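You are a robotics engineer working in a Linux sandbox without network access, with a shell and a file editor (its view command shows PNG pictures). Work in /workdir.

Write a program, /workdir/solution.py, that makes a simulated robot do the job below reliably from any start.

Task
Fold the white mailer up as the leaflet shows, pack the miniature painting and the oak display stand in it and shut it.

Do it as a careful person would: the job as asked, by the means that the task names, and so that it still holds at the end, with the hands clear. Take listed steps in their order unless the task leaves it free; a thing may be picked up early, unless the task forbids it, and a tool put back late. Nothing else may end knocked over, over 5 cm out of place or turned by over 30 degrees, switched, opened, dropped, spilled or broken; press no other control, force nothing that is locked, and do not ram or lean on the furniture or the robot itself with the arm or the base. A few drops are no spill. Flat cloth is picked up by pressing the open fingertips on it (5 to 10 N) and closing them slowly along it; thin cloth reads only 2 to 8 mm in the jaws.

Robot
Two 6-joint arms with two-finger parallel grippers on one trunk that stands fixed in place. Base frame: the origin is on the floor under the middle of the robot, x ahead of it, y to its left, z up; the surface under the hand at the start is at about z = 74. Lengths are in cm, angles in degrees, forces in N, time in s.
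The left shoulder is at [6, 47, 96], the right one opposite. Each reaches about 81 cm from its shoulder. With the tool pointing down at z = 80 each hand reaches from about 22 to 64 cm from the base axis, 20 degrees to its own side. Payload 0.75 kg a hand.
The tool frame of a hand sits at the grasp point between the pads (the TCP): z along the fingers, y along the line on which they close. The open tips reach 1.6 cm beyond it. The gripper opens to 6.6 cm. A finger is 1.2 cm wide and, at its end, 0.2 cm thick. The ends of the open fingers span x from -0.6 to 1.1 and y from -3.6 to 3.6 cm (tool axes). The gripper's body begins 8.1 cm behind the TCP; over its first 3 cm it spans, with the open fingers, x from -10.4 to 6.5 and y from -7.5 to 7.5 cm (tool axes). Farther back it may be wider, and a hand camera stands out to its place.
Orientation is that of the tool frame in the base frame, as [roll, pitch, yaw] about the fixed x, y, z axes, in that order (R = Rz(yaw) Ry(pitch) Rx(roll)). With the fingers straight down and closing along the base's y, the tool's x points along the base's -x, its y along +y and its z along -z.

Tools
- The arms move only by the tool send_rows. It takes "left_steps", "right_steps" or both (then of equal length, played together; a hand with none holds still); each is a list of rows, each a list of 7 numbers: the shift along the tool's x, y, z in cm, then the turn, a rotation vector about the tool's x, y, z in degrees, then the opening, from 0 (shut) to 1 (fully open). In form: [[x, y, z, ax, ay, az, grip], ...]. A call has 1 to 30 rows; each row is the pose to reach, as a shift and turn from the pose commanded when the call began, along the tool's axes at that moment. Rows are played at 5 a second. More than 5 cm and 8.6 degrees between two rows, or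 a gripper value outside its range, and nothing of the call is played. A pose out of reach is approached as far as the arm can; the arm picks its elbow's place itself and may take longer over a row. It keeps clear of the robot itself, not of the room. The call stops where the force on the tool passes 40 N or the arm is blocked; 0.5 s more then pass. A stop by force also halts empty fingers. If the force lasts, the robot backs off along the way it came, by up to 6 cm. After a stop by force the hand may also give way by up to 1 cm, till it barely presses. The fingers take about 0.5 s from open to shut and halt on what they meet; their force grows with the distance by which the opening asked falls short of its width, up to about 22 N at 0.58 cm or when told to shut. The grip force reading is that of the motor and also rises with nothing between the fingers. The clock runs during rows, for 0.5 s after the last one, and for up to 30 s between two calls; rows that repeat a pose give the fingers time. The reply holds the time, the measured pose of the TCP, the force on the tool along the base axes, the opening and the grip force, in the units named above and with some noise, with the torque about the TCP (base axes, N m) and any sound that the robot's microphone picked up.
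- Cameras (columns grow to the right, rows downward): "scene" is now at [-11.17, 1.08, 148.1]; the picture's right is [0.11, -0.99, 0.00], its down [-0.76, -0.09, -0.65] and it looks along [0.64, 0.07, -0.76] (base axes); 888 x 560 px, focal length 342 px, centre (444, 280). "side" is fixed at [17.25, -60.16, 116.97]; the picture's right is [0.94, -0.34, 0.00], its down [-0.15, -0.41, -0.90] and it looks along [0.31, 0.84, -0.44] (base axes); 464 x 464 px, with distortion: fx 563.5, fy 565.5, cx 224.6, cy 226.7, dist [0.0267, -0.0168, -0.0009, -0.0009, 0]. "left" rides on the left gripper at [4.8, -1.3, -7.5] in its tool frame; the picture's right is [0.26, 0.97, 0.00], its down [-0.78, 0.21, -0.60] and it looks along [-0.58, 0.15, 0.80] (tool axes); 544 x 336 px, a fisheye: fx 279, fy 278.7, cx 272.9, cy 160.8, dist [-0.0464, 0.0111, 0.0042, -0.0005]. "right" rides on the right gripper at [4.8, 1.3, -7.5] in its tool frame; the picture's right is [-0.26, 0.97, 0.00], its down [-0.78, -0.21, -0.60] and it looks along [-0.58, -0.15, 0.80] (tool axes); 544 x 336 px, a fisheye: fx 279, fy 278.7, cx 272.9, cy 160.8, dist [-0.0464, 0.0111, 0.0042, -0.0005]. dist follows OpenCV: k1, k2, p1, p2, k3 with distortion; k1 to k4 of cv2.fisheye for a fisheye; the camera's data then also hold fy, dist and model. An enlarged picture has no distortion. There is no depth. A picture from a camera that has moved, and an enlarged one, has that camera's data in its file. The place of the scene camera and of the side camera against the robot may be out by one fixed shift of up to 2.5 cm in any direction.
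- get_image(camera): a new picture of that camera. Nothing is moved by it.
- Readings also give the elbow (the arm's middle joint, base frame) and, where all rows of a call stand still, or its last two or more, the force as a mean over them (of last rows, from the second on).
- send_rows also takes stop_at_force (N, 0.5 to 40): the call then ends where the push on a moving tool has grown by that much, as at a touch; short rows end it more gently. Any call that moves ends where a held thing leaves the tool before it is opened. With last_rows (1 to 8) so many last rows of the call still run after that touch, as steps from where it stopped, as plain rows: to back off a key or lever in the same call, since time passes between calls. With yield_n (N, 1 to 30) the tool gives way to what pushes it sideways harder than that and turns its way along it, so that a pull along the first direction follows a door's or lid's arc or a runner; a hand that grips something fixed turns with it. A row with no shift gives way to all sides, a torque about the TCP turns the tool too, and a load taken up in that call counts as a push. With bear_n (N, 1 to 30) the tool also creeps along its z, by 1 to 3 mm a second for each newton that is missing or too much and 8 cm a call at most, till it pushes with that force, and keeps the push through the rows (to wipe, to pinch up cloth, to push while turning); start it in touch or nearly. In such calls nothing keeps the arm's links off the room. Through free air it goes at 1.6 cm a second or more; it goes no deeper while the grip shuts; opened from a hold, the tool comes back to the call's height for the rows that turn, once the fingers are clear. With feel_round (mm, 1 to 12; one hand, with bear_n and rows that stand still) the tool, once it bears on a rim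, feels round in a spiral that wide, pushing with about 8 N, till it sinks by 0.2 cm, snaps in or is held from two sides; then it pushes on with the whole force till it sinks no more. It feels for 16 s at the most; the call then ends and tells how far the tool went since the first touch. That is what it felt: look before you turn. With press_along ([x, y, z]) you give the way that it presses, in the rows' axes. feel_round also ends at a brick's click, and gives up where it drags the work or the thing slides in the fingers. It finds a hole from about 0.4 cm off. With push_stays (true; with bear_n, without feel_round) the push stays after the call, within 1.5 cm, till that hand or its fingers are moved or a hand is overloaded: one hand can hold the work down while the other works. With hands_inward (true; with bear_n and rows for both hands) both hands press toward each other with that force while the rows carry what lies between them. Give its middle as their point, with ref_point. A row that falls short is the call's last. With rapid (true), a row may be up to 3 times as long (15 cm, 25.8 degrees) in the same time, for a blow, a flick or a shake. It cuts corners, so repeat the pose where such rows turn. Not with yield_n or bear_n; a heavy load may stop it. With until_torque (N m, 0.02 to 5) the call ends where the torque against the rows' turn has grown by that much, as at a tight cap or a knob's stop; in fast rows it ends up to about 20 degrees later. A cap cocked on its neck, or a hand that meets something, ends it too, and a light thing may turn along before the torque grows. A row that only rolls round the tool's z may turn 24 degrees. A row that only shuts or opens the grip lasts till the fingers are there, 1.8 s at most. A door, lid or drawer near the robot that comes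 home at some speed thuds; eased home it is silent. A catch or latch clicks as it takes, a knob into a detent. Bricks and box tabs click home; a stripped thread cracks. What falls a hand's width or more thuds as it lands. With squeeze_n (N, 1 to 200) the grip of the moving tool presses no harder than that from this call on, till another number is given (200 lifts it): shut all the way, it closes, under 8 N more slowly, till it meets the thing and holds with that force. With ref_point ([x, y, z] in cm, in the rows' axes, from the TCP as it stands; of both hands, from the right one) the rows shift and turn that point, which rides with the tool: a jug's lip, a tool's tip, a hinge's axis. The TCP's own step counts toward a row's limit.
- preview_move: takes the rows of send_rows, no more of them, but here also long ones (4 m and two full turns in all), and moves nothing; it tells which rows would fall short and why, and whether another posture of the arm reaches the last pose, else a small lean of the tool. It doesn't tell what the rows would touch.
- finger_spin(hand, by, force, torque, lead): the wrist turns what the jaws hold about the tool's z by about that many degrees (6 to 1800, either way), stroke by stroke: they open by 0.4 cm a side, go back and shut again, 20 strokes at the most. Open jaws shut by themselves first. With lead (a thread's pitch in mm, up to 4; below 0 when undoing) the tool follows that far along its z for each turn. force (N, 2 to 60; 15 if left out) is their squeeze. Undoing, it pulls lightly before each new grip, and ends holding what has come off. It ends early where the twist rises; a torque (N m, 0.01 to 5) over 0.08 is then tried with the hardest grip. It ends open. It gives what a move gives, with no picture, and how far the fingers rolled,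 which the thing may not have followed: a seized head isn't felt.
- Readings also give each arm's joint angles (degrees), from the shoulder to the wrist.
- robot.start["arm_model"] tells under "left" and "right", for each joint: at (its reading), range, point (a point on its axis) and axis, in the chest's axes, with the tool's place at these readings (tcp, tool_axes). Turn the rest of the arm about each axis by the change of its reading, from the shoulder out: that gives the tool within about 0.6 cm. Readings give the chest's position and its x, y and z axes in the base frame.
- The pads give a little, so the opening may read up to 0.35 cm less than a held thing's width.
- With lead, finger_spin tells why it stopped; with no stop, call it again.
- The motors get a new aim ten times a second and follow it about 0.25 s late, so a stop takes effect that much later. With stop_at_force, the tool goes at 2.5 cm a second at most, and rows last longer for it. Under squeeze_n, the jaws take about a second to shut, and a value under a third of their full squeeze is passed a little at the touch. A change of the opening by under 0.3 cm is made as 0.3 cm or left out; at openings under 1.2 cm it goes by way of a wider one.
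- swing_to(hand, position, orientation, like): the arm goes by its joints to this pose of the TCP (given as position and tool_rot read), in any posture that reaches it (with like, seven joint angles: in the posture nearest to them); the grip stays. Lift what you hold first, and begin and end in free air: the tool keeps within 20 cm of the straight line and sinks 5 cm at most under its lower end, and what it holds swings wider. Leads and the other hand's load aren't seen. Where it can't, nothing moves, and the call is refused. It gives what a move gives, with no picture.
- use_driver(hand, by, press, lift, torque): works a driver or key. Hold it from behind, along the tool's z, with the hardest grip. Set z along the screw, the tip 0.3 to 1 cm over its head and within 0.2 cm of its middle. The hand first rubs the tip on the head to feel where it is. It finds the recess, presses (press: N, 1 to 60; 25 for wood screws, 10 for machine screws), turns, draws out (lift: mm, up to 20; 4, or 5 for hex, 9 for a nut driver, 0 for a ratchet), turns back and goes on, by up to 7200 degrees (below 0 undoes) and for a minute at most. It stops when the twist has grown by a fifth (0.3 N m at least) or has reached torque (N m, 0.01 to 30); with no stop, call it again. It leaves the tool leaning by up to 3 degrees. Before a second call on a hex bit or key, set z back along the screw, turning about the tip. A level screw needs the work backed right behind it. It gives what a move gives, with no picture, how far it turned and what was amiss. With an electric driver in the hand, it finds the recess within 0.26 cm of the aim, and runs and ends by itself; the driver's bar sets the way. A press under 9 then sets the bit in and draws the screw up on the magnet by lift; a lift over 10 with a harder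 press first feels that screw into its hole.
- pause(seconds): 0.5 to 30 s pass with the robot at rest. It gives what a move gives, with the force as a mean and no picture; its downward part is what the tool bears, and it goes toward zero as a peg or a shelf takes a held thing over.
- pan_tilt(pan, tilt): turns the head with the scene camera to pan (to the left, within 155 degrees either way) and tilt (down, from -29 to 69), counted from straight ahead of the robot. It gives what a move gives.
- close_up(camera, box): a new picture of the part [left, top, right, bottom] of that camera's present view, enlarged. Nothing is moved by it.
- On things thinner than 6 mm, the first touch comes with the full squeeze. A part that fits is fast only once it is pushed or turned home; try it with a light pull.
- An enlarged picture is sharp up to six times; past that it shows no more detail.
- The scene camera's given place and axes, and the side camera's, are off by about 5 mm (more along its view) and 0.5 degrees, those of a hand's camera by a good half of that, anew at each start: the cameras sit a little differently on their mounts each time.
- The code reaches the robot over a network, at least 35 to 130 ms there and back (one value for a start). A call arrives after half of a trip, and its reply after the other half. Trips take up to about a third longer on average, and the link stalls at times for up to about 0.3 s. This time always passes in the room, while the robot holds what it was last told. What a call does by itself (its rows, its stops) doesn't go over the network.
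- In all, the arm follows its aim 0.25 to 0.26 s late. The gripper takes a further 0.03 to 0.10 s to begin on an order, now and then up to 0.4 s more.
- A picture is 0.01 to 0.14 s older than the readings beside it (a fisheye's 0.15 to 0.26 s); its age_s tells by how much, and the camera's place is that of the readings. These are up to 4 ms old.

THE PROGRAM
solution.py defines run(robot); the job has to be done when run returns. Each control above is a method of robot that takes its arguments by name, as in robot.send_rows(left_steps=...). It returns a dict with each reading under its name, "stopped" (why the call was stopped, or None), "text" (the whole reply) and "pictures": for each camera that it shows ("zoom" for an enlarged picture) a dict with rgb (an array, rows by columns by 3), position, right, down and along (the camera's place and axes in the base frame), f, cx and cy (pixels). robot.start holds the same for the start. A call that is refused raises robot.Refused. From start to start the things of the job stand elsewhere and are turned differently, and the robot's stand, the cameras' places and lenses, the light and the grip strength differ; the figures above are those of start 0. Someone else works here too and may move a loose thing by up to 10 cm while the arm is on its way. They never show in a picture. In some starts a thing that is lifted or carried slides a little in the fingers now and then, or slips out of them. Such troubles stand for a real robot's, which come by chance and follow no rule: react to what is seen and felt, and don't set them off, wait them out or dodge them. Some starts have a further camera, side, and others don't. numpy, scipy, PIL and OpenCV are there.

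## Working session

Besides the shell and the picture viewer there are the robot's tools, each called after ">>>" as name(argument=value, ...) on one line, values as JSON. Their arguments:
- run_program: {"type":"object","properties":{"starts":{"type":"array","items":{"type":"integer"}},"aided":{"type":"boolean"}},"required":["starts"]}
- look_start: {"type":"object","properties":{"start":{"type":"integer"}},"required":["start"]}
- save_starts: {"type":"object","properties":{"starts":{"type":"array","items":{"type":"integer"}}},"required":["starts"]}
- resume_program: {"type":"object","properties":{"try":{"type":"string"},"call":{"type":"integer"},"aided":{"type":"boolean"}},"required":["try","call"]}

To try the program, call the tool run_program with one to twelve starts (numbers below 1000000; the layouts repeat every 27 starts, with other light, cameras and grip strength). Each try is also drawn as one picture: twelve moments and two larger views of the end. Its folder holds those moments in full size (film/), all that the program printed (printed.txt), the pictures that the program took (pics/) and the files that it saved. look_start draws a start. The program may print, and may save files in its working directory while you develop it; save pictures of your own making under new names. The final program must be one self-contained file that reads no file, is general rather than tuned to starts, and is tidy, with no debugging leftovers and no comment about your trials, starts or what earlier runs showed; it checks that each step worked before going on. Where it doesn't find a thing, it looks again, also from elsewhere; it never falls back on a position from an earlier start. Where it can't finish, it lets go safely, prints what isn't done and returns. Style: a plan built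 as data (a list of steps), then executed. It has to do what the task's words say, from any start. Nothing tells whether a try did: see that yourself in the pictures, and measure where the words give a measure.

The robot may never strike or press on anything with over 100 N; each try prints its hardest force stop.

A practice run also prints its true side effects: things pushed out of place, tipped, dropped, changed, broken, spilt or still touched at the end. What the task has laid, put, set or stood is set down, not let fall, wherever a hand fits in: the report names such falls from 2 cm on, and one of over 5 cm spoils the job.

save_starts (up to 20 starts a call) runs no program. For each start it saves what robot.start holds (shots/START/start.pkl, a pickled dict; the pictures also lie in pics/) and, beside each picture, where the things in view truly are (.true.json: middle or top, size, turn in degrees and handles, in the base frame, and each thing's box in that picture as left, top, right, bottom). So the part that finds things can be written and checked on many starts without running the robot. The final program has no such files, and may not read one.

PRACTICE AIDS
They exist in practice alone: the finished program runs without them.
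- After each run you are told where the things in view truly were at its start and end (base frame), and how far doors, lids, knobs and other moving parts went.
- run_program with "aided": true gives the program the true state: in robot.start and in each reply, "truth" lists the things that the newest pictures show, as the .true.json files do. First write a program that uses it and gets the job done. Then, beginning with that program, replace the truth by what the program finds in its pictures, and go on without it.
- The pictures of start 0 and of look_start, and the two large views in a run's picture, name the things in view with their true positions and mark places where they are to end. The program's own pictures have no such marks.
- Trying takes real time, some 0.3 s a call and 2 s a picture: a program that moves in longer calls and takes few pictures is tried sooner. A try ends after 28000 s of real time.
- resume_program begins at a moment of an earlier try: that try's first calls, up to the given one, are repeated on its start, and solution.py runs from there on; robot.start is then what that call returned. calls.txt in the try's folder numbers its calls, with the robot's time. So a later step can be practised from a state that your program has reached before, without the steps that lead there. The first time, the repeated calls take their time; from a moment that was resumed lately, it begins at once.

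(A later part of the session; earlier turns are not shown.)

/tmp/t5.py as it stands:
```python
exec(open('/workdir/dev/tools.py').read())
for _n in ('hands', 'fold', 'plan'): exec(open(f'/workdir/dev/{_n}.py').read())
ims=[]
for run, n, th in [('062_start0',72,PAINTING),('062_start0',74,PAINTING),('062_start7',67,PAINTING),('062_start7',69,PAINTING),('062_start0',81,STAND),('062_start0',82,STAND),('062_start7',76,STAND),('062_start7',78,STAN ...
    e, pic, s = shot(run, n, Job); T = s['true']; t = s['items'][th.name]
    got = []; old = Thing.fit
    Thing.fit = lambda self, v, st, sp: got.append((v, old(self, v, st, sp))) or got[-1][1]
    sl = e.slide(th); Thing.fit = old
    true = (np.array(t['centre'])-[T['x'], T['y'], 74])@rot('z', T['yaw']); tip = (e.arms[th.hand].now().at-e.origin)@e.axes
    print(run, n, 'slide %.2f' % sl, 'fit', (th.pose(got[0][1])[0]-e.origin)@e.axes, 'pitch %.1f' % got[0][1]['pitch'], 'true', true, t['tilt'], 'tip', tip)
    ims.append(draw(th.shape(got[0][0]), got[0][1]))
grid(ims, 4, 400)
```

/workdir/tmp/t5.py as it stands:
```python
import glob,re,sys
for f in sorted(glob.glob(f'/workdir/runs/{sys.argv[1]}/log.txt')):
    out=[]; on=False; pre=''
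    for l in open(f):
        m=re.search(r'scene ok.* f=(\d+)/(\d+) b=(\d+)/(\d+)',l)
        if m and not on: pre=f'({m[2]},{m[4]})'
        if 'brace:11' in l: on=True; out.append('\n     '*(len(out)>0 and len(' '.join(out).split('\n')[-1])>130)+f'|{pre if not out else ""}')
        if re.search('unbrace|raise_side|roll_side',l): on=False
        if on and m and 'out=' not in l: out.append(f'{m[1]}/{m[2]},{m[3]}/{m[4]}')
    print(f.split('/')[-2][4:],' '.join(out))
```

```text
truly, at the end (base frame, cm): white mailer middle [38.1, 3.7, 74.1], turned -89.0 degrees; miniature painting middle [38.4, 6.7, 75.2], turned -179.0 degrees; white mailer inside top [38.5, 3.7, 74.3], turned -89.0 degrees; oak display stand middle [39.2, 0.5, 75.1], turned -179.0 degrees; white mailer left wall top middle [38.0, 12.7, 80.1], turned to 79.7 degrees (shut 90.0, open 0.0); white mailer left outer wall middle [38.0, 13.0, 77.1], turned to 89.6 degrees (shut 90.0, open 0.0); white mailer right wall top middle [38.2, -5.3, 80.1], turned to 80.8 degrees (shut 90.0, open 0.0); white mailer left front ear middle [34.8, 12.7, 77.0], turned to 89.5 degrees (shut 90.0, open 0.0); white mailer left inner wall middle [38.0, 12.3, 77.3], turned to 99.5 degrees (shut 90.0, open 0.0); white mailer left lid wing middle [38.1, 11.8, 77.7], turned to 93.8 degrees (shut 90.0, open 0.0); white mailer left back ear middle [41.1, 12.7, 76.9], turned to 89.5 degrees (shut 90.0, open 0.0); white mailer right outer wall middle [38.2, -5.6, 77.1], turned to 89.6 degrees (shut 90.0, open 0.0); white mailer right front ear middle [35.0, -5.3, 77.0], turned to 89.5 degrees (shut 90.0, open 0.0); white mailer right inner wall middle [38.2, -4.9, 77.3], turned to 98.4 degrees (shut 90.0, open 0.0); white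 mailer right lid wing middle [38.3, -4.3, 77.7], turned to 96.1 degrees (shut 90.0, open 0.0); white mailer right back ear middle [41.3, -5.3, 76.9], turned to 89.5 degrees (shut 90.0, open 0.0)
truly, parts that move: white mailer right back ear turns from 90 (shut) to 0 (open) degrees: 0 at the start, -1.3 to 133.8 on the way, 89.5 at the end; white mailer right outer wall turns from 90 (shut) to 0 (open) degrees: -0 at the start, -0.1 to 90.4 on the way, 89.6 at the end; white mailer right wall top turns from 90 (shut) to 0 (open) degrees: 0 at the start, -0.2 to 98 on the way, 80.8 at the end; white mailer right inner wall turns from 90 (shut) to 0 (open) degrees: 0 at the start, 0 to 107 on the way, 98.4 at the end; white mailer right lid wing turns from 90 (shut) to 0 (open) degrees: 0 at the start, -0.2 to 160.4 on the way, 96.1 at the end; white mailer back wall turns from 90 (shut) to 0 (open) degrees: -0 at the start, -0.1 to 138.9 on the way, 91.1 at the end; white mailer right front ear turns from 90 (shut) to 0 (open) degrees: -0 at the start, -6.7 to 146.8 on the way, 89.5 at the end; white mailer lid turns from 90 (shut) to 0 (open) degrees: -0 at the start, -1.8 to 91.3 on the way, 91.3 at the end
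Try 1 to raise the front wall: the front is at 51 degrees
All done.

start 8: the program ran to its end; ended at 1410 s after 736 calls; force stops 0; side effects: none; picture: runs/068_start8/film.png
truly, at the start (base frame, cm): white mailer middle [32.1, 16.1, 74.1], turned -125.0 degrees; miniature painting middle [40.9, 42.3, 74.9], turned -36.0 degrees; white mailer inside top [32.4, 15.9, 74.3], turned -125.0 degrees; oak display stand middle [49.2, -16.5, 74.8], turned -32.0 degrees; white mailer left inner wall middle [42.8, 31.6, 74.1], turned to 0.0 degrees (shut 90.0, open 0.0); white mailer left wall top middle [41.0, 28.9, 74.1], turned to 0.0 degrees (shut 90.0, open 0.0); white mailer left front ear middle [31.7, 30.4, 74.1], turned to -0.0 degrees (shut 90.0, open 0.0); white mailer left outer wall middle [39.1, 26.2, 74.1], turned to -0.0 degrees (shut 90.0, open 0.0); white mailer right back ear middle [32.5, 1.9, 74.1], turned to 0.0 degrees (shut 90.0, open 0.0); white mailer left back ear middle [45.6, 20.7, 74.1], turned to 0.0 degrees (shut 90.0, open 0.0); white mailer right wall top middle [23.2, 3.3, 74.1], turned to 0.0 degrees (shut 90.0, open 0.0); white mailer right inner wall middle [21.4, 0.7, 74.1], turned to 0.0 degrees (shut 90.0, open 0.0); white mailer right outer wall middle [25.1, 6.0, 74.1], turned to -0.0 degrees (shut 90.0, open 0.0); white mailer right lid wing middle [40.3, -2.1, 74.1], turned to 0.0 degrees (shut 90.0, open 0.0); white mailer front wall middle [25.1, 21.0, 74.1], turned to 0.0 degrees (shut 90.0, open 0.0); white mailer back wall middle [39.2, 11.2, 74.1], turned to -0.0 degrees (shut 90.0, open 0.0)
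truly, at the end (base frame, cm): white mailer middle [37.3, 4.3, 74.1], turned -90.0 degrees; miniature painting middle [37.8, 7.3, 75.2], turned -180.0 degrees; white mailer inside top [37.7, 4.3, 74.3], turned -90.0 degrees; oak display stand middle [38.3, 1.0, 75.1], turned -180.0 degrees; white mailer left wall top middle [37.3, 13.4, 80.1], turned to 79.2 degrees (shut 90.0, open 0.0); white mailer left outer wall middle [37.3, 13.7, 77.1], turned to 89.6 degrees (shut 90.0, open 0.0); white mailer left front ear middle [34.1, 13.3, 77.0], turned to 89.5 degrees (shut 90.0, open 0.0); white mailer left inner wall middle [37.3, 13.0, 77.3], turned to 100.0 degrees (shut 90.0, open 0.0); white mailer left lid wing middle [37.3, 12.4, 77.7], turned to 94.0 degrees (shut 90.0, open 0.0); white mailer left back ear middle [40.4, 13.4, 76.9], turned to 89.5 degrees (shut 90.0, open 0.0); white mailer right wall top middle [37.4, -4.7, 80.1], turned to 80.0 degrees (shut 90.0, open 0.0); white mailer right outer wall middle [37.4, -5.0, 77.1], turned to 89.6 degrees (shut 90.0, open 0.0); white mailer right front ear middle [34.2, -4.7, 77.0], turned to 89.5 degrees (shut 90.0, open 0.0); white mailer right inner wall middle [37.4, -4.3, 77.3], turned to 99.2 degrees (shut 90.0, open 0.0); white mailer right back ear middle [40.5, -4.7, 76.9], turned to 89.5 degrees (shut 90.0, open 0.0); white mailer right lid wing middle [37.4, -3.7, 77.7], turned to 95.7 degrees (shut 90.0, open 0.0)
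truly, parts that move: white mailer left inner wall turns from 90 (shut) to 0 (open) degrees: 0 at the start, 0 to 110.2 on the way, 100 at the end; white mailer left wall top turns from 90 (shut) to 0 (open) degrees: 0 at the start, -0.1 to 98 on the way, 79.2 at the end; white mailer left front ear turns from 90 (shut) to 0 (open) degrees: -0 at the start, -6.7 to 141.2 on the way, 89.5 at the end; white mailer left outer wall turns from 90 (shut) to 0 (open) degrees: -0 at the start, -0.1 to 90.4 on the way, 89.6 at the end; white mailer right back ear turns from 90 (shut) to 0 (open) degrees: 0 at the start, -1.2 to 134.1 on the way, 89.5 at the end; white mailer left back ear turns from 90 (shut) to 0 (open) degrees: 0 at the start, -4.5 to 141.3 on the way, 89.5 at the end; white mailer right wall top turns from 90 (shut) to 0 (open) degrees: 0 at the start, -0.3 to 98 on the way, 80 at the end; white mailer right inner wall turns from 90 (shut) to 0 (open) degrees: 0 at the start, 0 to 108.7 on the way, 99.2 at the end
Try 1 to lift the front wall off the table: the front is at 1 degrees
All done.

start 200: the program ran to its end; ended at 1383 s after 743 calls; force stops 1, the hardest at 40 N; side effects: none; picture: runs/068_start200/film.png
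truly, at the start (base frame, cm): white mailer middle [34.4, 13.0, 74.1], turned -123.0 degrees; miniature painting middle [30.2, 42.0, 74.9], turned -149.0 degrees; white mailer inside top [34.8, 12.8, 74.3], turned -123.0 degrees; oak display stand middle [39.5, -19.4, 74.8], turned -147.0 degrees; white mailer right back ear middle [35.3, -1.3, 74.1], turned to 0.0 degrees (shut 90.0, open 0.0); white mailer right lid wing middle [43.2, -5.0, 74.1], turned to 0.0 degrees (shut 90.0, open 0.0); white mailer right outer wall middle [27.7, 2.7, 74.1], turned to -0.0 degrees (shut 90.0, open 0.0); white mailer right wall top middle [26.0, -0.1, 74.1], turned to 0.0 degrees (shut 90.0, open 0.0); white mailer right inner wall middle [24.2, -2.8, 74.1], turned to 0.0 degrees (shut 90.0, open 0.0); white mailer back wall middle [41.7, 8.3, 74.1], turned to -0.0 degrees (shut 90.0, open 0.0); white mailer lid middle [48.7, 3.7, 74.1], turned to -0.0 degrees (shut 90.0, open 0.0); white mailer right front ear middle [21.1, 8.0, 74.1], turned to -0.0 degrees (shut 90.0, open 0.0); white mailer tuck flap middle [55.5, -0.7, 74.1], turned to -0.0 degrees (shut 90.0, open 0.0); white mailer front wall middle [27.2, 17.6, 74.1], turned to 0.0 degrees (shut 90.0, open 0.0); white mailer left inner wall middle [44.7, 28.8, 74.1], turned to 0.0 degrees (shut 90.0, open 0.0); white mailer left wall top middle [42.9, 26.1, 74.1], turned to 0.0 degrees (shut 90.0, open 0.0)
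truly, at the end (base frame, cm): white mailer middle [37.7, 4.3, 74.1], turned -88.0 degrees; miniature painting middle [38.0, 8.0, 75.2], turned 1.0 degrees; white mailer inside top [38.1, 4.3, 74.3], turned -88.0 degrees; oak display stand middle [39.2, 1.6, 75.1], turned 2.0 degrees; white mailer left wall top middle [37.4, 13.3, 80.1], turned to 79.6 degrees (shut 90.0, open 0.0); white mailer left outer wall middle [37.4, 13.7, 77.1], turned to 89.6 degrees (shut 90.0, open 0.0); white mailer left inner wall middle [37.4, 13.0, 77.3], turned to 99.6 degrees (shut 90.0, open 0.0); white mailer left front ear middle [34.2, 13.2, 77.0], turned to 89.5 degrees (shut 90.0, open 0.0); white mailer left lid wing middle [37.5, 12.3, 77.7], turned to 96.6 degrees (shut 90.0, open 0.0); white mailer left back ear middle [40.5, 13.5, 76.9], turned to 89.5 degrees (shut 90.0, open 0.0); white mailer right wall top middle [38.1, -4.7, 80.1], turned to 80.9 degrees (shut 90.0, open 0.0); white mailer right outer wall middle [38.1, -5.0, 77.1], turned to 89.6 degrees (shut 90.0, open 0.0); white mailer right front ear middle [34.9, -4.8, 77.0], turned to 89.5 degrees (shut 90.0, open 0.0); white mailer right inner wall middle [38.1, -4.3, 77.3], turned to 98.3 degrees (shut 90.0, open 0.0); white mailer right lid wing middle [38.1, -3.6, 77.7], turned to 96.2 degrees (shut 90.0, open 0.0); white mailer right back ear middle [41.2, -4.5, 76.9], turned to 89.5 degrees (shut 90.0, open 0.0)
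truly, parts that move: white mailer right back ear turns from 90 (shut) to 0 (open) degrees: 0 at the start, -1.2 to 139.7 on the way, 89.5 at the end; white mailer right lid wing turns from 90 (shut) to 0 (open) degrees: 0 at the start, 0 to 160.7 on the way, 96.2 at the end; white mailer right outer wall turns from 90 (shut) to 0 (open) degrees: -0 at the start, -0 to 90.4 on the way, 89.6 at the end; white mailer right wall top turns from 90 (shut) to 0 (open) degrees: 0 at the start, -0.1 to 98.1 on the way, 80.9 at the end; white mailer right inner wall turns from 90 (shut) to 0 (open) degrees: 0 at the start, 0 to 109.9 on the way, 98.3 at the end; white mailer back wall turns from 90 (shut) to 0 (open) degrees: -0 at the start, -0 to 138.1 on the way, 91.2 at the end; white mailer lid turns from 90 (shut) to 0 (open) degrees: -0 at the start, -2.8 to 91.2 on the way, 91.2 at the end; white mailer right front ear turns from 90 (shut) to 0 (open) degrees: -0 at the start, -6.2 to 149 on the way, 89.5 at the end
Try 1 to move the stand clear of the folding: the oak display stand is not in the hand
Try 1 to pack the stand: the oak display stand is not in the hand
Try 2 to pack the stand: stopped in row 2 (right hand): the force on the tool passed its limit at 40 N (the readings are from after the stop); the commanded pose is now the measured one
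All done.

start 213: the program ran to its end; ended at 1330 s after 671 calls; force stops 0; side effects: none; picture: runs/068_start213/film.png
truly, at the start (base frame, cm): white mailer middle [33.0, 15.9, 74.1], turned -119.0 degrees; miniature painting middle [39.3, 50.3, 74.9], turned 8.0 degrees; white mailer inside top [33.4, 15.8, 74.3], turned -119.0 degrees; oak display stand middle [35.1, -12.1, 74.8], turned 159.0 degrees; white mailer right outer wall middle [27.1, 5.2, 74.1], turned to -0.0 degrees (shut 90.0, open 0.0); white mailer right wall top middle [25.5, 2.3, 74.1], turned to 0.0 degrees (shut 90.0, open 0.0); white mailer right inner wall middle [24.0, -0.6, 74.1], turned to 0.0 degrees (shut 90.0, open 0.0); white mailer right back ear middle [34.9, 1.8, 74.1], turned to 0.0 degrees (shut 90.0, open 0.0); white mailer right front ear middle [20.1, 9.9, 74.1], turned to -0.0 degrees (shut 90.0, open 0.0); white mailer back wall middle [40.6, 11.8, 74.1], turned to -0.0 degrees (shut 90.0, open 0.0); white mailer right lid wing middle [43.1, -1.4, 74.1], turned to 0.0 degrees (shut 90.0, open 0.0); white mailer front wall middle [25.5, 20.1, 74.1], turned to 0.0 degrees (shut 90.0, open 0.0); white mailer lid middle [48.0, 7.8, 74.1], turned to -0.0 degrees (shut 90.0, open 0.0); white mailer left inner wall middle [42.0, 32.5, 74.1], turned to 0.0 degrees (shut 90.0, open 0.0); white mailer left front ear middle [31.1, 30.1, 74.1], turned to -0.0 degrees (shut 90.0, open 0.0); white mailer left wall top middle [40.5, 29.6, 74.1], turned to 0.0 degrees (shut 90.0, open 0.0)
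truly, at the end (base frame, cm): white mailer middle [38.1, 4.5, 74.1], turned -90.0 degrees; miniature painting middle [38.6, 7.3, 75.2], turned -180.0 degrees; white mailer inside top [38.5, 4.5, 74.3], turned -90.0 degrees; oak display stand middle [39.1, 1.2, 75.1], turned -1.0 degrees; white mailer left wall top middle [38.1, 13.5, 80.1], turned to 79.5 degrees (shut 90.0, open 0.0); white mailer left outer wall middle [38.1, 13.9, 77.1], turned to 89.6 degrees (shut 90.0, open 0.0); white mailer left front ear middle [35.0, 13.5, 77.0], turned to 89.5 degrees (shut 90.0, open 0.0); white mailer left inner wall middle [38.1, 13.2, 77.3], turned to 99.6 degrees (shut 90.0, open 0.0); white mailer left lid wing middle [38.2, 12.5, 77.7], turned to 94.9 degrees (shut 90.0, open 0.0); white mailer left back ear middle [41.3, 13.5, 76.9], turned to 89.5 degrees (shut 90.0, open 0.0); white mailer right wall top middle [38.1, -4.5, 80.1], turned to 79.6 degrees (shut 90.0, open 0.0); white mailer right outer wall middle [38.1, -4.8, 77.1], turned to 89.6 degrees (shut 90.0, open 0.0); white mailer right front ear middle [34.9, -4.5, 77.0], turned to 89.5 degrees (shut 90.0, open 0.0); white mailer right inner wall middle [38.1, -4.1, 77.3], turned to 99.6 degrees (shut 90.0, open 0.0); white mailer right lid wing middle [38.2, -3.4, 77.7], turned to 95.9 degrees (shut 90.0, open 0.0); white mailer right back ear middle [41.2, -4.5, 76.9], turned to 89.5 degrees (shut 90.0, open 0.0)
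truly, parts that move: white mailer right outer wall turns from 90 (shut) to 0 (open) degrees: -0 at the start, -0.1 to 90.4 on the way, 89.6 at the end; white mailer right wall top turns from 90 (shut) to 0 (open) degrees: 0 at the start, -0.2 to 98.1 on the way, 79.6 at the end; white mailer right inner wall turns from 90 (shut) to 0 (open) degrees: 0 at the start, 0 to 107.8 on the way, 99.6 at the end; white mailer right back ear turns from 90 (shut) to 0 (open) degrees: 0 at the start, -1.2 to 134 on the way, 89.5 at the end; white mailer right front ear turns from 90 (shut) to 0 (open) degrees: -0 at the start, -6.1 to 144.9 on the way, 89.5 at the end; white mailer back wall turns from 90 (shut) to 0 (open) degrees: -0 at the start, -0 to 136.8 on the way, 91 at the end; white mailer right lid wing turns from 90 (shut) to 0 (open) degrees: 0 at the start, -0.8 to 160.1 on the way, 95.9 at the end; white mailer front wall turns from 90 (shut) to 0 (open) degrees: 0 at the start, 0 to 139 on the way, 89.3 at the end
All done.

start 241: the program ran to its end; ended at 1221 s after 681 calls; force stops 3, the hardest at 46 N; side effects: none; picture: runs/068_start241/film.png
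truly, at the start (base frame, cm): white mailer middle [37.2, 8.6, 74.1], turned -58.0 degrees; miniature painting middle [35.9, 40.5, 74.9], turned -13.0 degrees; white mailer inside top [37.5, 8.8, 74.3], turned -58.0 degrees; oak display stand middle [31.2, -18.1, 74.8], turned 98.0 degrees; white mailer front wall middle [29.9, 4.0, 74.1], turned to 0.0 degrees (shut 90.0, open 0.0); white mailer right front ear middle [36.1, -5.7, 74.1], turned to -0.0 degrees (shut 90.0, open 0.0); white mailer left back ear middle [38.2, 22.8, 74.1], turned to 0.0 degrees (shut 90.0, open 0.0); white mailer right outer wall middle [43.7, -1.9, 74.1], turned to -0.0 degrees (shut 90.0, open 0.0); white mailer left lid wing middle [46.2, 26.4, 74.1], turned to 0.0 degrees (shut 90.0, open 0.0); white mailer left inner wall middle [27.2, 24.5, 74.1], turned to 0.0 degrees (shut 90.0, open 0.0); white mailer left wall top middle [28.9, 21.8, 74.1], turned to 0.0 degrees (shut 90.0, open 0.0); white mailer left front ear middle [23.9, 13.8, 74.1], turned to -0.0 degrees (shut 90.0, open 0.0); white mailer left outer wall middle [30.6, 19.0, 74.1], turned to -0.0 degrees (shut 90.0, open 0.0); white mailer right wall top middle [45.4, -4.7, 74.1], turned to 0.0 degrees (shut 90.0, open 0.0); white mailer right inner wall middle [47.1, -7.4, 74.1], turned to 0.0 degrees (shut 90.0, open 0.0); white mailer back wall middle [44.5, 13.1, 74.1], turned to -0.0 degrees (shut 90.0, open 0.0)
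truly, at the end (base frame, cm): white mailer middle [38.1, 2.1, 74.1], turned -89.0 degrees; miniature painting middle [42.1, 48.9, 74.9], turned -2.0 degrees; white mailer inside top [38.5, 2.1, 74.3], turned -89.0 degrees; oak display stand middle [47.8, -25.7, 74.8], turned 180.0 degrees; white mailer right inner wall middle [38.3, -16.5, 75.3], turned to 23.1 degrees (shut 90.0, open 0.0); white mailer left wall top middle [37.9, 15.0, 79.1], turned to 44.4 degrees (shut 90.0, open 0.0); white mailer left lid wing middle [45.7, 12.5, 85.4], turned to -2.3 degrees (shut 90.0, open 0.0); white mailer right lid wing middle [45.9, -8.2, 85.4], turned to 0.2 degrees (shut 90.0, open 0.0); white mailer left inner wall middle [38.0, 12.2, 80.4], turned to 65.7 degrees (shut 90.0, open 0.0); white mailer right wall top middle [38.3, -13.5, 74.2], turned to 0.0 degrees (shut 90.0, open 0.0); white mailer left outer wall middle [38.0, 13.2, 76.5], turned to 51.9 degrees (shut 90.0, open 0.0); white mailer left front ear middle [34.5, 11.3, 77.2], turned to 83.4 degrees (shut 90.0, open 0.0); white mailer left back ear middle [41.7, 11.3, 77.4], turned to 84.8 degrees (shut 90.0, open 0.0); white mailer right front ear middle [34.7, -7.1, 77.2], turned to 86.7 degrees (shut 90.0, open 0.0); white mailer right outer wall middle [38.2, -10.2, 74.2], turned to 0.1 degrees (shut 90.0, open 0.0); white mailer right back ear middle [41.9, -7.3, 77.4], turned to 81.1 degrees (shut 90.0, open 0.0)
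truly, parts that move: white mailer front wall turns from 90 (shut) to 0 (open) degrees: 0 at the start, 0 to 139.2 on the way, 83.2 at the end; white mailer right front ear turns from 90 (shut) to 0 (open) degrees: -0 at the start, -6.4 to 146.3 on the way, 86.7 at the end; white mailer left back ear turns from 90 (shut) to 0 (open) degrees: 0 at the start, -4.4 to 145.8 on the way, 84.8 at the end; white mailer right outer wall turns from 90 (shut) to 0 (open) degrees: -0 at the start, -0.1 to 0.9 on the way, 0.1 at the end; white mailer left lid wing turns from 90 (shut) to 0 (open) degrees: 0 at the start, -22.8 to 39.6 on the way, -2.3 at the end; white mailer left inner wall turns from 90 (shut) to 0 (open) degrees: 0 at the start, 0 to 118 on the way, 65.7 at the end; white mailer left wall top turns from 90 (shut) to 0 (open) degrees: 0 at the start, -0.2 to 76.7 on the way, 44.4 at the end; white mailer left front ear turns from 90 (shut) to 0 (open) degrees: -0 at the start, -6.4 to 141.4 on the way, 83.4 at the end
Try 1 to fold and lock the left side: the left outer is at 54 degrees
Try 2 to fold and lock the left side: stopped in row 2 (left hand): the force on the tool passed its limit at 46 N (the readings are from after the stop); the commanded pose is now the measured one
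Try 1 to fold and lock the right side: the left hand did not get hold of the card
Try 2 to fold and lock the right side: the left hand did not get hold of the card
Try 3 to fold and lock the right side: stopped in row 3 (left hand): the force on the tool passed its limit at 44 N (the readings are from after the stop); the commanded pose is now the measured one
Try 4 to fold and lock the right side: the left hand did not get hold of the card
Try 5 to fold and lock the right side: stopped in row 3 (left hand): the force on the tool passed its limit at 46 N (the readings are from after the stop); the commanded pose is now the measured one
Not done: 16 fold and lock the right side

start 274: the program ran to its end; ended at 1368 s after 716 calls; force stops 0; side effects: none; picture: runs/068_start274/film.png
truly, at the start (base frame, cm): white mailer middle [36.2, 12.9, 74.1], turned -126.0 degrees; miniature painting middle [35.5, 42.6, 74.9], turned -35.0 degrees; white mailer inside top [36.5, 12.7, 74.3], turned -126.0 degrees; oak display stand middle [43.8, -13.6, 74.8], turned -30.0 degrees; white mailer right wall top middle [27.1, 0.2, 74.1], turned to 0.0 degrees (shut 90.0, open 0.0); white mailer right outer wall middle [29.0, 2.9, 74.1], turned to -0.0 degrees (shut 90.0, open 0.0); white mailer right inner wall middle [25.2, -2.4, 74.1], turned to 0.0 degrees (shut 90.0, open 0.0); white mailer right back ear middle [36.4, -1.4, 74.1], turned to 0.0 degrees (shut 90.0, open 0.0); white mailer left front ear middle [36.0, 27.2, 74.1], turned to -0.0 degrees (shut 90.0, open 0.0); white mailer left inner wall middle [47.2, 28.2, 74.1], turned to 0.0 degrees (shut 90.0, open 0.0); white mailer right front ear middle [22.6, 8.5, 74.1], turned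 to -0.0 degrees (shut 90.0, open 0.0); white mailer left wall top middle [45.3, 25.6, 74.1], turned to 0.0 degrees (shut 90.0, open 0.0); white mailer left outer wall middle [43.4, 22.9, 74.1], turned to -0.0 degrees (shut 90.0, open 0.0); white mailer right lid wing middle [44.1, -5.5, 74.1], turned to 0.0 degrees (shut 90.0, open 0.0); white mailer back wall middle [43.2, 7.9, 74.1], turned to -0.0 degrees (shut 90.0, open 0.0); white mailer front wall middle [29.2, 17.9, 74.1], turned to 0.0 degrees (shut 90.0, open 0.0)
truly, at the end (base frame, cm): white mailer middle [38.0, 3.7, 74.1], turned -91.0 degrees; miniature painting middle [38.5, 6.7, 75.2], turned 179.0 degrees; white mailer inside top [38.4, 3.7, 74.3], turned -91.0 degrees; oak display stand middle [39.3, 0.3, 75.1], turned 179.0 degrees; white mailer left wall top middle [38.2, 12.7, 80.1], turned to 80.3 degrees (shut 90.0, open 0.0); white mailer left outer wall middle [38.2, 13.1, 77.1], turned to 89.6 degrees (shut 90.0, open 0.0); white mailer left front ear middle [35.0, 12.8, 77.0], turned to 89.5 degrees (shut 90.0, open 0.0); white mailer left inner wall middle [38.2, 12.4, 77.3], turned to 98.9 degrees (shut 90.0, open 0.0); white mailer left lid wing middle [38.3, 11.8, 77.7], turned to 92.6 degrees (shut 90.0, open 0.0); white mailer left back ear middle [41.3, 12.7, 76.9], turned to 89.5 degrees (shut 90.0, open 0.0); white mailer right wall top middle [37.8, -5.3, 80.1], turned to 83.1 degrees (shut 90.0, open 0.0); white mailer right outer wall middle [37.8, -5.6, 77.1], turned to 89.6 degrees (shut 90.0, open 0.0); paint rag middle [53.6, -49.8, 92.3], its own corners [[53.4, -51.4, 91.4], [46.8, -59.9, 91.1], [40.6, -44.0, 91.6], [64.3, -41.1, 91.3]], 49% lying open; white mailer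 right front ear middle [34.6, -5.2, 77.0], turned to 89.5 degrees (shut 90.0, open 0.0); white mailer right inner wall middle [37.8, -4.9, 77.2], turned to 96.2 degrees (shut 90.0, open 0.0); white mailer right back ear middle [40.9, -5.4, 76.9], turned to 89.5 degrees (shut 90.0, open 0.0)
truly, parts that move: white mailer right wall top turns from 90 (shut) to 0 (open) degrees: 0 at the start, -0.3 to 98.1 on the way, 83.1 at the end; white mailer right outer wall turns from 90 (shut) to 0 (open) degrees: -0 at the start, -0 to 90.4 on the way, 89.6 at the end; white mailer right inner wall turns from 90 (shut) to 0 (open) degrees: 0 at the start, 0 to 107.8 on the way, 96.2 at the end; white mailer right back ear turns from 90 (shut) to 0 (open) degrees: 0 at the start, -1.2 to 135.2 on the way, 89.5 at the end; white mailer left front ear turns from 90 (shut) to 0 (open) degrees: -0 at the start, -6.7 to 141.9 on the way, 89.5 at the end; white mailer left inner wall turns from 90 (shut) to 0 (open) degrees: 0 at the start, 0 to 110.1 on the way, 98.9 at the end; white mailer right front ear turns from 90 (shut) to 0 (open) degrees: -0 at the start, -6.7 to 141.1 on the way, 89.5 at the end; white mailer left wall top turns from 90 (shut) to 0 (open) degrees: 0 at the start, -0.2 to 98 on the way, 80.3 at the end
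Try 1 to move the stand clear of the folding: the oak display stand is not where it was
Try 1 to pack the painting: the miniature painting is not in the hand
All done.

start 305: the program ran to its end; ended at 1355 s after 670 calls; force stops 0; side effects: none; picture: runs/068_start305/film.png
truly, at the start (base frame, cm): white mailer middle [32.1, 16.2, 74.1], turned -125.0 degrees; miniature painting middle [40.9, 42.3, 74.9], turned -36.0 degrees; white mailer inside top [32.4, 15.9, 74.3], turned -125.0 degrees; oak display stand middle [49.3, -16.5, 74.8], turned -32.0 degrees; white mailer right back ear middle [32.5, 1.9, 74.1], turned to 0.0 degrees (shut 90.0, open 0.0); white mailer right wall top middle [23.2, 3.4, 74.1], turned to 0.0 degrees (shut 90.0, open 0.0); white mailer right outer wall middle [25.1, 6.1, 74.1], turned to -0.0 degrees (shut 90.0, open 0.0); white mailer right inner wall middle [21.4, 0.7, 74.1], turned to 0.0 degrees (shut 90.0, open 0.0); white mailer right lid wing middle [40.3, -2.1, 74.1], turned to 0.0 degrees (shut 90.0, open 0.0); white mailer back wall middle [39.2, 11.2, 74.1], turned to -0.0 degrees (shut 90.0, open 0.0); white mailer right front ear middle [18.6, 11.5, 74.1], turned to -0.0 degrees (shut 90.0, open 0.0); white mailer lid middle [46.1, 6.4, 74.1], turned to -0.0 degrees (shut 90.0, open 0.0); white mailer front wall middle [25.0, 21.0, 74.1], turned to 0.0 degrees (shut 90.0, open 0.0); white mailer left inner wall middle [42.8, 31.6, 74.1], turned to 0.0 degrees (shut 90.0, open 0.0); white mailer tuck flap middle [52.7, 1.8, 74.1], turned to -0.0 degrees (shut 90.0, open 0.0); white mailer left wall top middle [41.0, 29.0, 74.1], turned to 0.0 degrees (shut 90.0, open 0.0)
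truly, at the end (base frame, cm): white mailer middle [37.9, 4.2, 74.1], turned -90.0 degrees; miniature painting middle [38.4, 7.0, 75.2], turned -180.0 degrees; white mailer inside top [38.3, 4.2, 74.3], turned -90.0 degrees; oak display stand middle [39.0, 0.9, 75.1], turned 0.0 degrees; white mailer left wall top middle [37.9, 13.3, 80.1], turned to 80.5 degrees (shut 90.0, open 0.0); white mailer left outer wall middle [37.9, 13.6, 77.1], turned to 89.6 degrees (shut 90.0, open 0.0); white mailer left front ear middle [34.7, 13.2, 77.0], turned to 89.5 degrees (shut 90.0, open 0.0); white mailer left inner wall middle [37.9, 12.9, 77.3], turned to 98.7 degrees (shut 90.0, open 0.0); white mailer left lid wing middle [37.9, 12.2, 77.8], turned to 95.7 degrees (shut 90.0, open 0.0); white mailer left back ear middle [41.0, 13.3, 76.9], turned to 89.5 degrees (shut 90.0, open 0.0); white mailer right wall top middle [38.0, -4.8, 80.1], turned to 81.5 degrees (shut 90.0, open 0.0); white mailer right outer wall middle [38.0, -5.1, 77.1], turned to 89.6 degrees (shut 90.0, open 0.0); white mailer right front ear middle [34.8, -4.8, 77.0], turned to 89.5 degrees (shut 90.0, open 0.0); white mailer right inner wall middle [38.0, -4.4, 77.3], turned to 97.7 degrees (shut 90.0, open 0.0); white mailer right lid wing middle [38.0, -3.8, 77.8], turned to 95.5 degrees (shut 90.0, open 0.0); white mailer right back ear middle [41.1, -4.7, 76.9], turned to 89.5 degrees (shut 90.0, open 0.0)
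truly, parts that move: white mailer right back ear turns from 90 (shut) to 0 (open) degrees: 0 at the start, -1.3 to 140.2 on the way, 89.5 at the end; white mailer right wall top turns from 90 (shut) to 0 (open) degrees: 0 at the start, -0.2 to 98 on the way, 81.5 at the end; white mailer right outer wall turns from 90 (shut) to 0 (open) degrees: -0 at the start, -0.1 to 90.4 on the way, 89.6 at the end; white mailer right inner wall turns from 90 (shut) to 0 (open) degrees: 0 at the start, 0 to 107.9 on the way, 97.7 at the end; white mailer right lid wing turns from 90 (shut) to 0 (open) degrees: 0 at the start, 0 to 159.5 on the way, 95.5 at the end; white mailer back wall turns from 90 (shut) to 0 (open) degrees: -0 at the start, -0.1 to 138.9 on the way, 91.2 at the end; white mailer right front ear turns from 90 (shut) to 0 (open) degrees: -0 at the start, -6.8 to 143.6 on the way, 89.5 at the end; white mailer lid turns from 90 (shut) to 0 (open) degrees: -0 at the start, -2.4 to 89.7 on the way, 89.7 at the end
All done.
```

```bash
cd /workdir && python3 tmp/t5.py '068*'; awk '/^== 14/{c++} c>=1' runs/068_start241/log.txt | grep -v -e aside -e 'land:' -e 'rise:' | cut -c1-230 | head -120
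```

```text
start152 |(73,68) 87/87,83/83 87/86,86/85
start181 |(74,68) 85/85,83/83 85/85,84/83 85/85,85/84 85/85,85/85 85/85,86/85
start200 |(74,68) 87/87,83/82 86/86,86/85
start213 |(74,67) 88/88,79/78 88/88,83/82 87/86,88/87
start241 |(73,67) 88/88,80/78 87/88,85/83 86/86,90/89 | 91/92,85/83 92/92,84/83 90/90,90/89 | 91/92,84/82 90/91,86/85
start27 |(74,68) 86/87,83/82 86/87,84/83 87/87,84/83 86/87,88/86
start274 |(75,68) 90/90,77/75 88/87,84/82 86/86,89/88
start305 |(75,68) 91/91,78/77 90/90,82/82 88/88,88/87
start58 |(74,66) 91/91,79/78 91/91,83/82 90/90,90/89
start59 |(74,68) 87/88,84/83 87/87,87/86
start8 |(75,66) 89/88,82/80 88/88,85/84 87/87,89/88
start88 |(74,68) 87/87,81/79 86/87,84/83 86/86,88/87
== 14 fold and lock the left side t=743
749 hold:4 l -3.43,-2.06,9.25 m-0.2,-0.1,-0.2 gap0.0 g19 F-10,-7,3 
  look#55 left ok 50 0.83 err 0.03,0.11,-0.05,-0.08,-0.10,0.06 at 37.27,4.16,-88.12 off -0.0,0.2,-0.1
  touched left 0.33 -> 0.39
754 hold:7 l -3.68,-2.03,0.34 m0.1,-0.2,-0.0 gap0.0 g19 F-12,-9,20 
758 brace:10 r 9.22,1.41,3.59 m0.1,-0.1,0.1 gap3.51 g0 F12,-7,6 
759 brace:11 r 9.34,4.29,3.73 m-0.0,-0.1,-0.1 gap3.51 g0 F12,-8,7 f=91
761 grip:2 r 8.96,4.22,3.78 m0.0,0.0,-0.1 gap1.7 g0 F10,-4,7 
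765 brace:13 r 8.84,4.12,3.21 m0.2,-0.2,-0.7 gap0.25 g9 F13,-10,11 b=71 RbE=93
766 grip:2 r 8.90,4.04,3.10 m0.1,-0.1,-0.6 gap0.21 g18 F-3,-2,16 b=73
  look#56 scene ok 211 0.75 err -0.00,0.11,0.00,-0.00,-0.00,0.01 at 37.37,4.23,-87.42 off -0.0,0.2,0.6 f=88/88 b=80/78 lid=-0/-0
776 square_walls:13 r 8.93,3.65,2.53 m0.2,-0.1,-0.5 gap0.21 g18 F10,-9,10 box 37.5,4.0,-87 b=83 f=88
  look#57 scene ok 209 0.76 err -0.00,0.11,-0.00,-0.00,-0.01,0.00 at 37.55,4.30,-87.18 off 0.1,0.3,-0.2 f=87/88 b=85/83 lid=-1/-0
778 square_walls:13 r 8.94,3.30,2.14 m0.3,-0.1,-0.3 gap0.21 g18 F14,-10,13 b=89
  look#58 scene ok 207 0.74 err -0.00,0.12,-0.00,-0.01,-0.00,0.01 at 37.62,4.32,-86.86 off 0.0,0.2,0.1 f=86/86 b=90/89 lid=-1/-0
  look#59 scene ok 215 0.76 err -0.05,-0.04,-0.00,-0.00,-0.00,0.12 at 37.64,4.33,-86.82 off 0.0,0.2,0.2 f=86/86 b=91/89 lid=-1/-0 Lout=-0/0 Ltop=1/0 Lin=23/23
782 raise_side:11 l -24.04,-1.93,5.90 o10.69 m0.0,0.1,0.1 gap6.59 g0 F-1,3,5 box 37.7,4.1,-87
784 raise_side:12 l -22.41,-1.87,0.97 o5.76 m-0.2,0.1,-0.1 gap6.59 g0 F-3,-7,8 
788 raise_side:13 l -8.66,-1.59,8.61 o13.37 m0.1,-0.2,-0.1 gap6.59 g0 F-9,-7,4 box 37.7,4.0,-86 LfE=88 Lin=36 Lout=83 Ltop=7
  wait 
796 raise_side:17 l -21.42,-2.76,9.37 o14.20 m-0.0,0.1,0.0 gap6.59 g0 F5,9,-9 Lin=24 Ltop=1
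  look#60 scene ok 216 0.76 err -0.01,-0.08,0.00,-0.01,-0.00,0.04 at 37.72,4.25,-85.91 off 0.0,0.3,0.1 f=86/86 b=92/90 lid=-1/-0 Lout=43/84 Ltop=3/1 Lin=23/24
802 roll_side:9 l -17.28,-1.17,6.10 o3.75 m0.1,-0.0,0.1 gap3.0 g0 F-5,-8,7 b=91 LfE=84 Lout=44
807 roll_side:11 l -6.52,-1.33,6.33 o4.94 m-0.4,0.1,0.1 gap4.18 g0 F-10,-5,5 LbE=90 LfE=90 Lin=48 Lout=90 Ltop=50 RfE=89
808 roll_side:11 l -6.25,-1.42,4.67 o3.84 m-0.3,0.2,0.2 gap3.61 g0 F-9,-6,6 Lin=59 Ltop=70
810 roll_side:11 l -6.40,-1.26,3.05 o2.64 m-0.0,0.1,0.3 gap3.34 g1 F-9,-5,6 Lin=77 Ltop=72
811 roll_side:11 l -6.24,-1.23,1.60 o1.49 m0.0,0.0,0.0 gap3.34 g0 F-11,-5,6 Lin=83
812 grip:2 l -9.00,-1.21,1.45 m0.0,0.0,0.1 gap0.84 g23 F11,6,-3 Lin=111 Ltop=69
814 unbrace:2 r 9.27,2.89,1.66 m-0.1,-0.0,0.2 gap3.0 g0 F-5,3,-2 box 37.6,4.2,-86 RbE=82 RfE=87
816 unbrace:3 r 9.33,0.28,9.45 m-0.1,-0.0,0.4 gap3.0 g0 F1,0,-9 
817 press_home:8 l -9.01,-1.07,1.31 m0.0,-0.1,-0.2 gap0.84 g23 F-14,-9,24 
  wait box 37.8,4.0,-86
822 press_home:8 l -8.94,-1.02,1.30 m-0.0,-0.2,-0.2 gap0.84 g23 F-1,-4,26 
  wait 
826 press_home:8 l -8.94,-1.00,1.26 m-0.0,-0.2,-0.2 gap0.84 g23 F-1,0,26 
  wait 
831 press_home:8 l -8.95,-1.01,1.24 m-0.0,-0.2,-0.1 gap0.84 g22 F-11,-4,25 f=86
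  wait 
836 press_home:10 l -8.99,-1.18,1.21 m0.0,-0.0,0.3 gap2.6 g1 F5,2,1 box 37.5,4.8,-87 Lin=102 Lout=89 Ltop=61
838 grip:2 l -9.25,-1.32,1.20 m0.3,0.1,0.3 gap0.82 g25 F5,4,-6 box 37.6,4.3,-86 Lin=114 Ltop=66
840 press_home:8 l -8.91,-1.11,1.14 m-0.1,-0.1,-0.0 gap0.82 g24 F-13,-9,22 box 37.7,4.0,-86
  wait 
844 press_home:8 l -8.85,-1.06,1.14 m-0.1,-0.1,-0.0 gap0.82 g24 F9,4,11 
  wait box 37.8,3.9,-87
849 press_home:8 l -8.86,-1.08,1.13 m-0.1,-0.1,-0.0 gap0.82 g24 F8,5,14 box 37.8,3.9,-86
  wait box 37.7,4.0,-87
853 press_home:8 l -8.96,-1.14,1.11 m-0.0,-0.1,-0.0 gap0.82 g24 F2,2,15 box 37.7,4.0,-86
  wait 
859 press_home:10 l -9.09,-1.22,1.15 m0.1,0.0,0.3 gap2.33 g1 F1,1,-5 box 37.5,4.8,-87 b=84 f=84 Lin=106 Ltop=60
860 grip:2 l -9.17,-1.36,1.13 m0.2,0.2,0.4 gap0.84 g21 F7,4,-4 box 37.5,4.2,-86 Lin=116 Ltop=64
862 press_home:8 l -8.99,-1.18,1.02 m0.0,-0.0,0.1 gap0.84 g22 F-14,-8,19 box 37.7,4.0,-86
  wait box 37.7,4.0,-87
867 press_home:8 l -8.95,-1.15,1.02 m-0.0,-0.1,0.1 gap0.84 g22 F11,7,5 
  wait 
871 press_home:8 l -9.01,-1.19,1.02 m0.0,-0.0,0.1 gap0.84 g21 F1,2,8 
  wait 
876 press_home:8 l -9.01,-1.19,1.02 m0.0,-0.0,0.1 gap0.84 g21 F2,2,9 
  wait 
881 press_home:10 l -9.10,-1.20,1.08 m0.1,0.0,0.4 gap2.33 g1 F4,4,-5 box 37.5,4.8,-88 Lin=106 Ltop=59
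883 lock_side:17 l -11.14,-5.15,10.82 m0.2,-0.1,0.1 gap6.59 g0 F13,7,-7 box 37.0,4.4,-86 LbE=82 LfE=84 Lin=69 Lout=52 Ltop=39
  look#61 scene ok 294 0.81 err -0.36,-0.02,0.01,-0.02,-0.00,0.76 at 36.99,4.64,-85.42 off -0.0,0.2,0.6 f=83/84 b=81/84 lid=-0/-0 Lout=54/52 Ltop=37/39 Lin=72/69 RfE=87/87 RbE=81/81
# Try 1 to fold and lock the left side: the left outer is at 54 degrees
  look#62 scene ok 295 0.81 err -0.01,-0.00,0.00,-0.02,-0.00,0.01 at 37.00,4.64,-85.43 off -0.0,0.2,0.6 f=83/84 b=81/84 lid=-0/-0 Lout=54/52 Ltop=37/39 Lin=72/69 RfE=87/87 RbE=81/81
898 hold:4 l -3.59,-1.98,9.10 m-0.0,-0.2,-0.1 gap0.0 g20 F-11,-8,2 b=80
  look#63 left ok 46 0.79 err 0.03,0.04,0.00,-0.04,-0.14,0.33 at 36.98,4.61,-85.69 off -0.0,0.2,0.3
  touched left 0.39 -> 0.43
902 hold:7 l -3.61,-2.08,0.36 m0.0,-0.1,-0.1 gap0.0 g20 F-17,-10,24 
906 brace:10 r 9.33,2.23,2.89 m-0.0,-0.2,-0.1 gap3.59 g0 F12,-8,7 
907 brace:11 r 9.34,3.96,2.85 m-0.1,0.1,-0.0 gap3.59 g0 F13,-11,7 f=92 LfE=88
909 grip:2 r 9.05,3.97,2.82 m-0.1,0.0,-0.0 gap1.81 g0 F10,-5,6 
912 brace:13 r 8.82,3.80,2.56 m0.2,0.1,-0.1 gap0.27 g9 F2,-6,5 b=83 LbE=78 RbE=89
913 grip:2 r 8.86,3.81,2.56 m0.1,0.1,-0.1 gap0.21 g21 F-1,-3,5 
  look#64 scene ok 158 0.59 err -0.25,0.58,-0.02,-0.01,-0.01,0.44 at 37.03,4.95,-86.81 off 0.1,0.2,0.2 f=91/92 b=85/83 lid=-1/-0
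923 square_walls:13 r 9.04,4.04,2.56 m0.2,-0.1,-0.4 gap0.21 g21 F6,-8,9 box 37.0,4.7,-87 tilt1
  look#65 scene ok 120 0.45 err 0.18,0.00,-0.00,-0.00,0.00,-0.51 at 37.18,5.63,-87.03 off 0.2,0.9,-0.0 f=92/92 b=84/83 lid=-0/-0
925 square_walls:13 r 9.69,3.62,2.18 m0.2,0.0,-0.3 gap0.21 g20 F9,-9,10 box 37.1,4.8,-87 b=89 f=90 LbE=85
  look#66 scene ok 117 0.46 err 0.02,0.00,0.00,-0.00,0.00,-0.16 at 37.11,5.60,-87.01 off 0.0,0.8,-0.0 f=90/90 b=90/89 lid=-0/-0
  look#67 scene ok 224 0.76 err 0.14,0.02,0.00,-0.01,0.00,-0.27 at 37.08,4.99,-86.60 off -0.0,0.2,0.4 f=91/90 b=90/89 lid=-0/-0 Lout=46/43 Ltop=37/39 Lin=71/69
930 roll_side:9 l -14.75,-1.30,6.17 o3.60 m0.1,0.1,0.0 gap3.28 g0 F-5,-8,6 LfE=86
934 roll_side:11 l -6.69,-1.70,5.51 o4.25 m-0.3,0.5,0.4 gap3.84 g0 F-10,-6,3 box 37.1,4.7,-86 LbE=88 LfE=89 Lin=78 Lout=77 Ltop=45
  ! send_rows ['stopped in row 3 (left hand): the held thing left the tool; the commanded pose is now the measured one']
937 roll_side:11 l -6.85,-1.53,3.93 o3.28 m-0.1,0.3,0.5 gap2.94 g0 F-9,-5,5 Lin=95 Lout=87 Ltop=51
938 roll_side:11 l -7.23,-1.35,2.49 o2.18 m0.0,0.2,0.4 gap2.48 g1 F-10,-6,6 box 37.2,4.8,-87 Lin=104 Lout=89 Ltop=58
940 roll_side:11 l -6.86,-1.08,1.55 o1.46 m-0.1,-0.1,-0.3 gap2.71 g0 F-11,-4,11 
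942 grip:2 l -8.86,-1.02,1.53 m-0.1,-0.2,-0.0 gap0.84 g22 F5,3,-3 box 37.2,4.7,-86 Lin=117 Lout=90 Ltop=63
944 unbrace:2 r 9.23,3.86,2.04 m0.1,-0.2,-0.2 gap3.0 g0 F-7,4,-0 box 37.3,4.7,-87 RbE=82
946 unbrace:3 r 9.36,1.21,9.52 m-0.1,-0.1,0.3 gap3.0 g0 F-2,2,-8 
947 press_home:8 l -8.89,-0.98,1.45 m-0.1,-0.2,-0.4 gap0.82 g22 F-0,0,28 box 37.3,4.8,-86
  wait 
951 press_home:8 l -8.88,-0.99,1.45 m-0.1,-0.2,-0.4 gap0.82 g22 F-16,-7,26 
  wait 
  ! send_rows ['stopped in row 2 (left hand): the force on the tool passed its limit at 46 N (the readings are from after the stop); the commanded pose is now the measured one']
957 press_home:8 l -8.83,-0.99,1.45 m-0.0,0.0,0.0 gap0.84 g22 F-5,-3,-1 box 37.3,4.7,-87
# Try 2 to fold and lock the left side: stopped in row 2 (left hand): the force on the tool passed its limit at 46 N (the readings are from after the stop); the commanded pose is now the measured one
958 withdraw:5 l -8.80,-0.95,1.48 m-0.0,-0.0,-0.0 gap2.35 g1 F1,-0,-1 box 37.2,5.3,-87 b=84 Lin=106 Ltop=58
960 withdraw:11 l -8.86,-3.84,8.14 m0.0,0.1,0.2 gap6.59 g0 F11,8,-8 box 35.4,4.3,-85 f=83 LbE=82 LfE=84 Lin=70 Lout=52 Ltop=39
961 withdraw:11 l -8.78,-3.81,11.81 m-0.1,0.1,0.2 gap6.59 g0 F-0,0,-10 b=80
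963 withdraw:11 l -20.78,-3.66,16.05 m-0.2,-0.1,-0.1 gap6.59 g0 F12,8,-4 
966 withdraw:5 r 9.15,1.30,10.07 m-0.0,-0.0,-0.0 gap4.49 g0 F3,-1,-2 
967 withdraw:11 r 9.20,-3.32,15.44 m0.0,-0.1,0.3 gap4.49 g0 F-14,7,-6 
968 withdraw:11 r 9.28,-3.39,15.45 m-0.1,0.0,0.3 gap4.49 g0 F-10,3,-7 
970 withdraw:11 r 20.91,-3.25,19.85 m0.1,-0.1,-0.1 gap4.49 g0 F-13,7,-3 
  look#68 scene ok 293 0.82 err -0.14,-0.00,0.00,-0.02,-0.00,0.36 at 35.39,4.56,-84.86 off -0.0,0.3,0.1 f=83/83 b=81/80 lid=-0/-0 Lout=54/52 Ltop=37/39 Lin=73/70 RfE=87/87 RbE=81/81
980 hold:4 l -3.41,-2.05,9.03 m-0.2,-0.2,-0.0 gap0.0 g26 F-11,-6,4 
  look#69 left ok 45 0.82 err 0.01,0.07,-0.03,-0.05,-0.12,0.36 at 35.38,4.51,-85.15 off -0.0,0.2,-0.2
  touched left 0.43 -> 0.45
985 hold:7 l -3.51,-2.13,0.39 m-0.1,-0.1,-0.1 gap0.0 g26 F-8,-6,19 
989 brace:10 r 9.40,2.25,2.87 m-0.1,-0.2,-0.0 gap3.59 g0 F12,-6,7 
990 brace:11 r 9.24,3.88,2.74 m0.1,0.1,0.1 gap3.59 g0 F13,-10,7 f=92 LfE=88
992 grip:2 r 9.13,3.91,2.68 m-0.1,0.1,0.2 gap1.87 g0 F12,-8,6 
995 brace:13 r 8.76,3.74,2.56 m0.2,0.2,-0.1 gap0.23 g10 F4,-7,7 box 35.2,4.7,-87 b=82 RbE=89
996 grip:2 r 8.75,3.76,2.55 m0.2,0.2,-0.1 gap0.21 g19 F-8,-1,5 
  look#70 scene ok 161 0.59 err -0.28,0.57,0.03,-0.01,0.01,0.41 at 35.38,4.91,-86.47 off 0.1,0.2,0.5 f=91/92 b=84/82 lid=-1/-0
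1006 square_walls:13 r 9.06,3.87,2.34 m0.2,0.1,-0.2 gap0.21 g19 F5,-8,9 box 35.3,4.7,-86 b=85 LbE=81
  look#71 scene ok 118 0.45 err -0.14,-0.02,0.02,0.03,-0.02,0.35 at 35.36,5.52,-86.51 off 0.1,0.8,-0.5 f=90/91 b=86/85 lid=1/-0
  look#72 scene ok 211 0.78 err 0.15,0.04,0.00,-0.01,0.00,-0.29 at 35.34,4.88,-86.04 off 0.0,0.2,-0.0 f=91/91 b=86/85 lid=-0/-0 Lout=46/44 Ltop=37/39 Lin=73/70
1012 roll_side:9 l -14.68,-1.38,6.12 o3.54 m0.1,0.2,0.1 gap3.3 g0 F-5,-8,8 
1016 roll_side:11 l -6.67,-1.64,5.47 o4.22 m-0.3,0.4,0.4 gap3.86 g0 F-11,-6,4 LbE=88 Lin=79 Lout=78 Ltop=44
1017 roll_side:11 l -6.86,-1.53,3.97 o3.30 m-0.1,0.3,0.4 gap2.98 g1 F-9,-4,5 Lin=100 Lout=87
1018 roll_side:11 l -7.40,-1.38,2.46 o2.17 m0.1,0.2,0.4 gap2.42 g1 F-9,-5,6 LbE=89 Lin=108 Lout=89 Ltop=57
```

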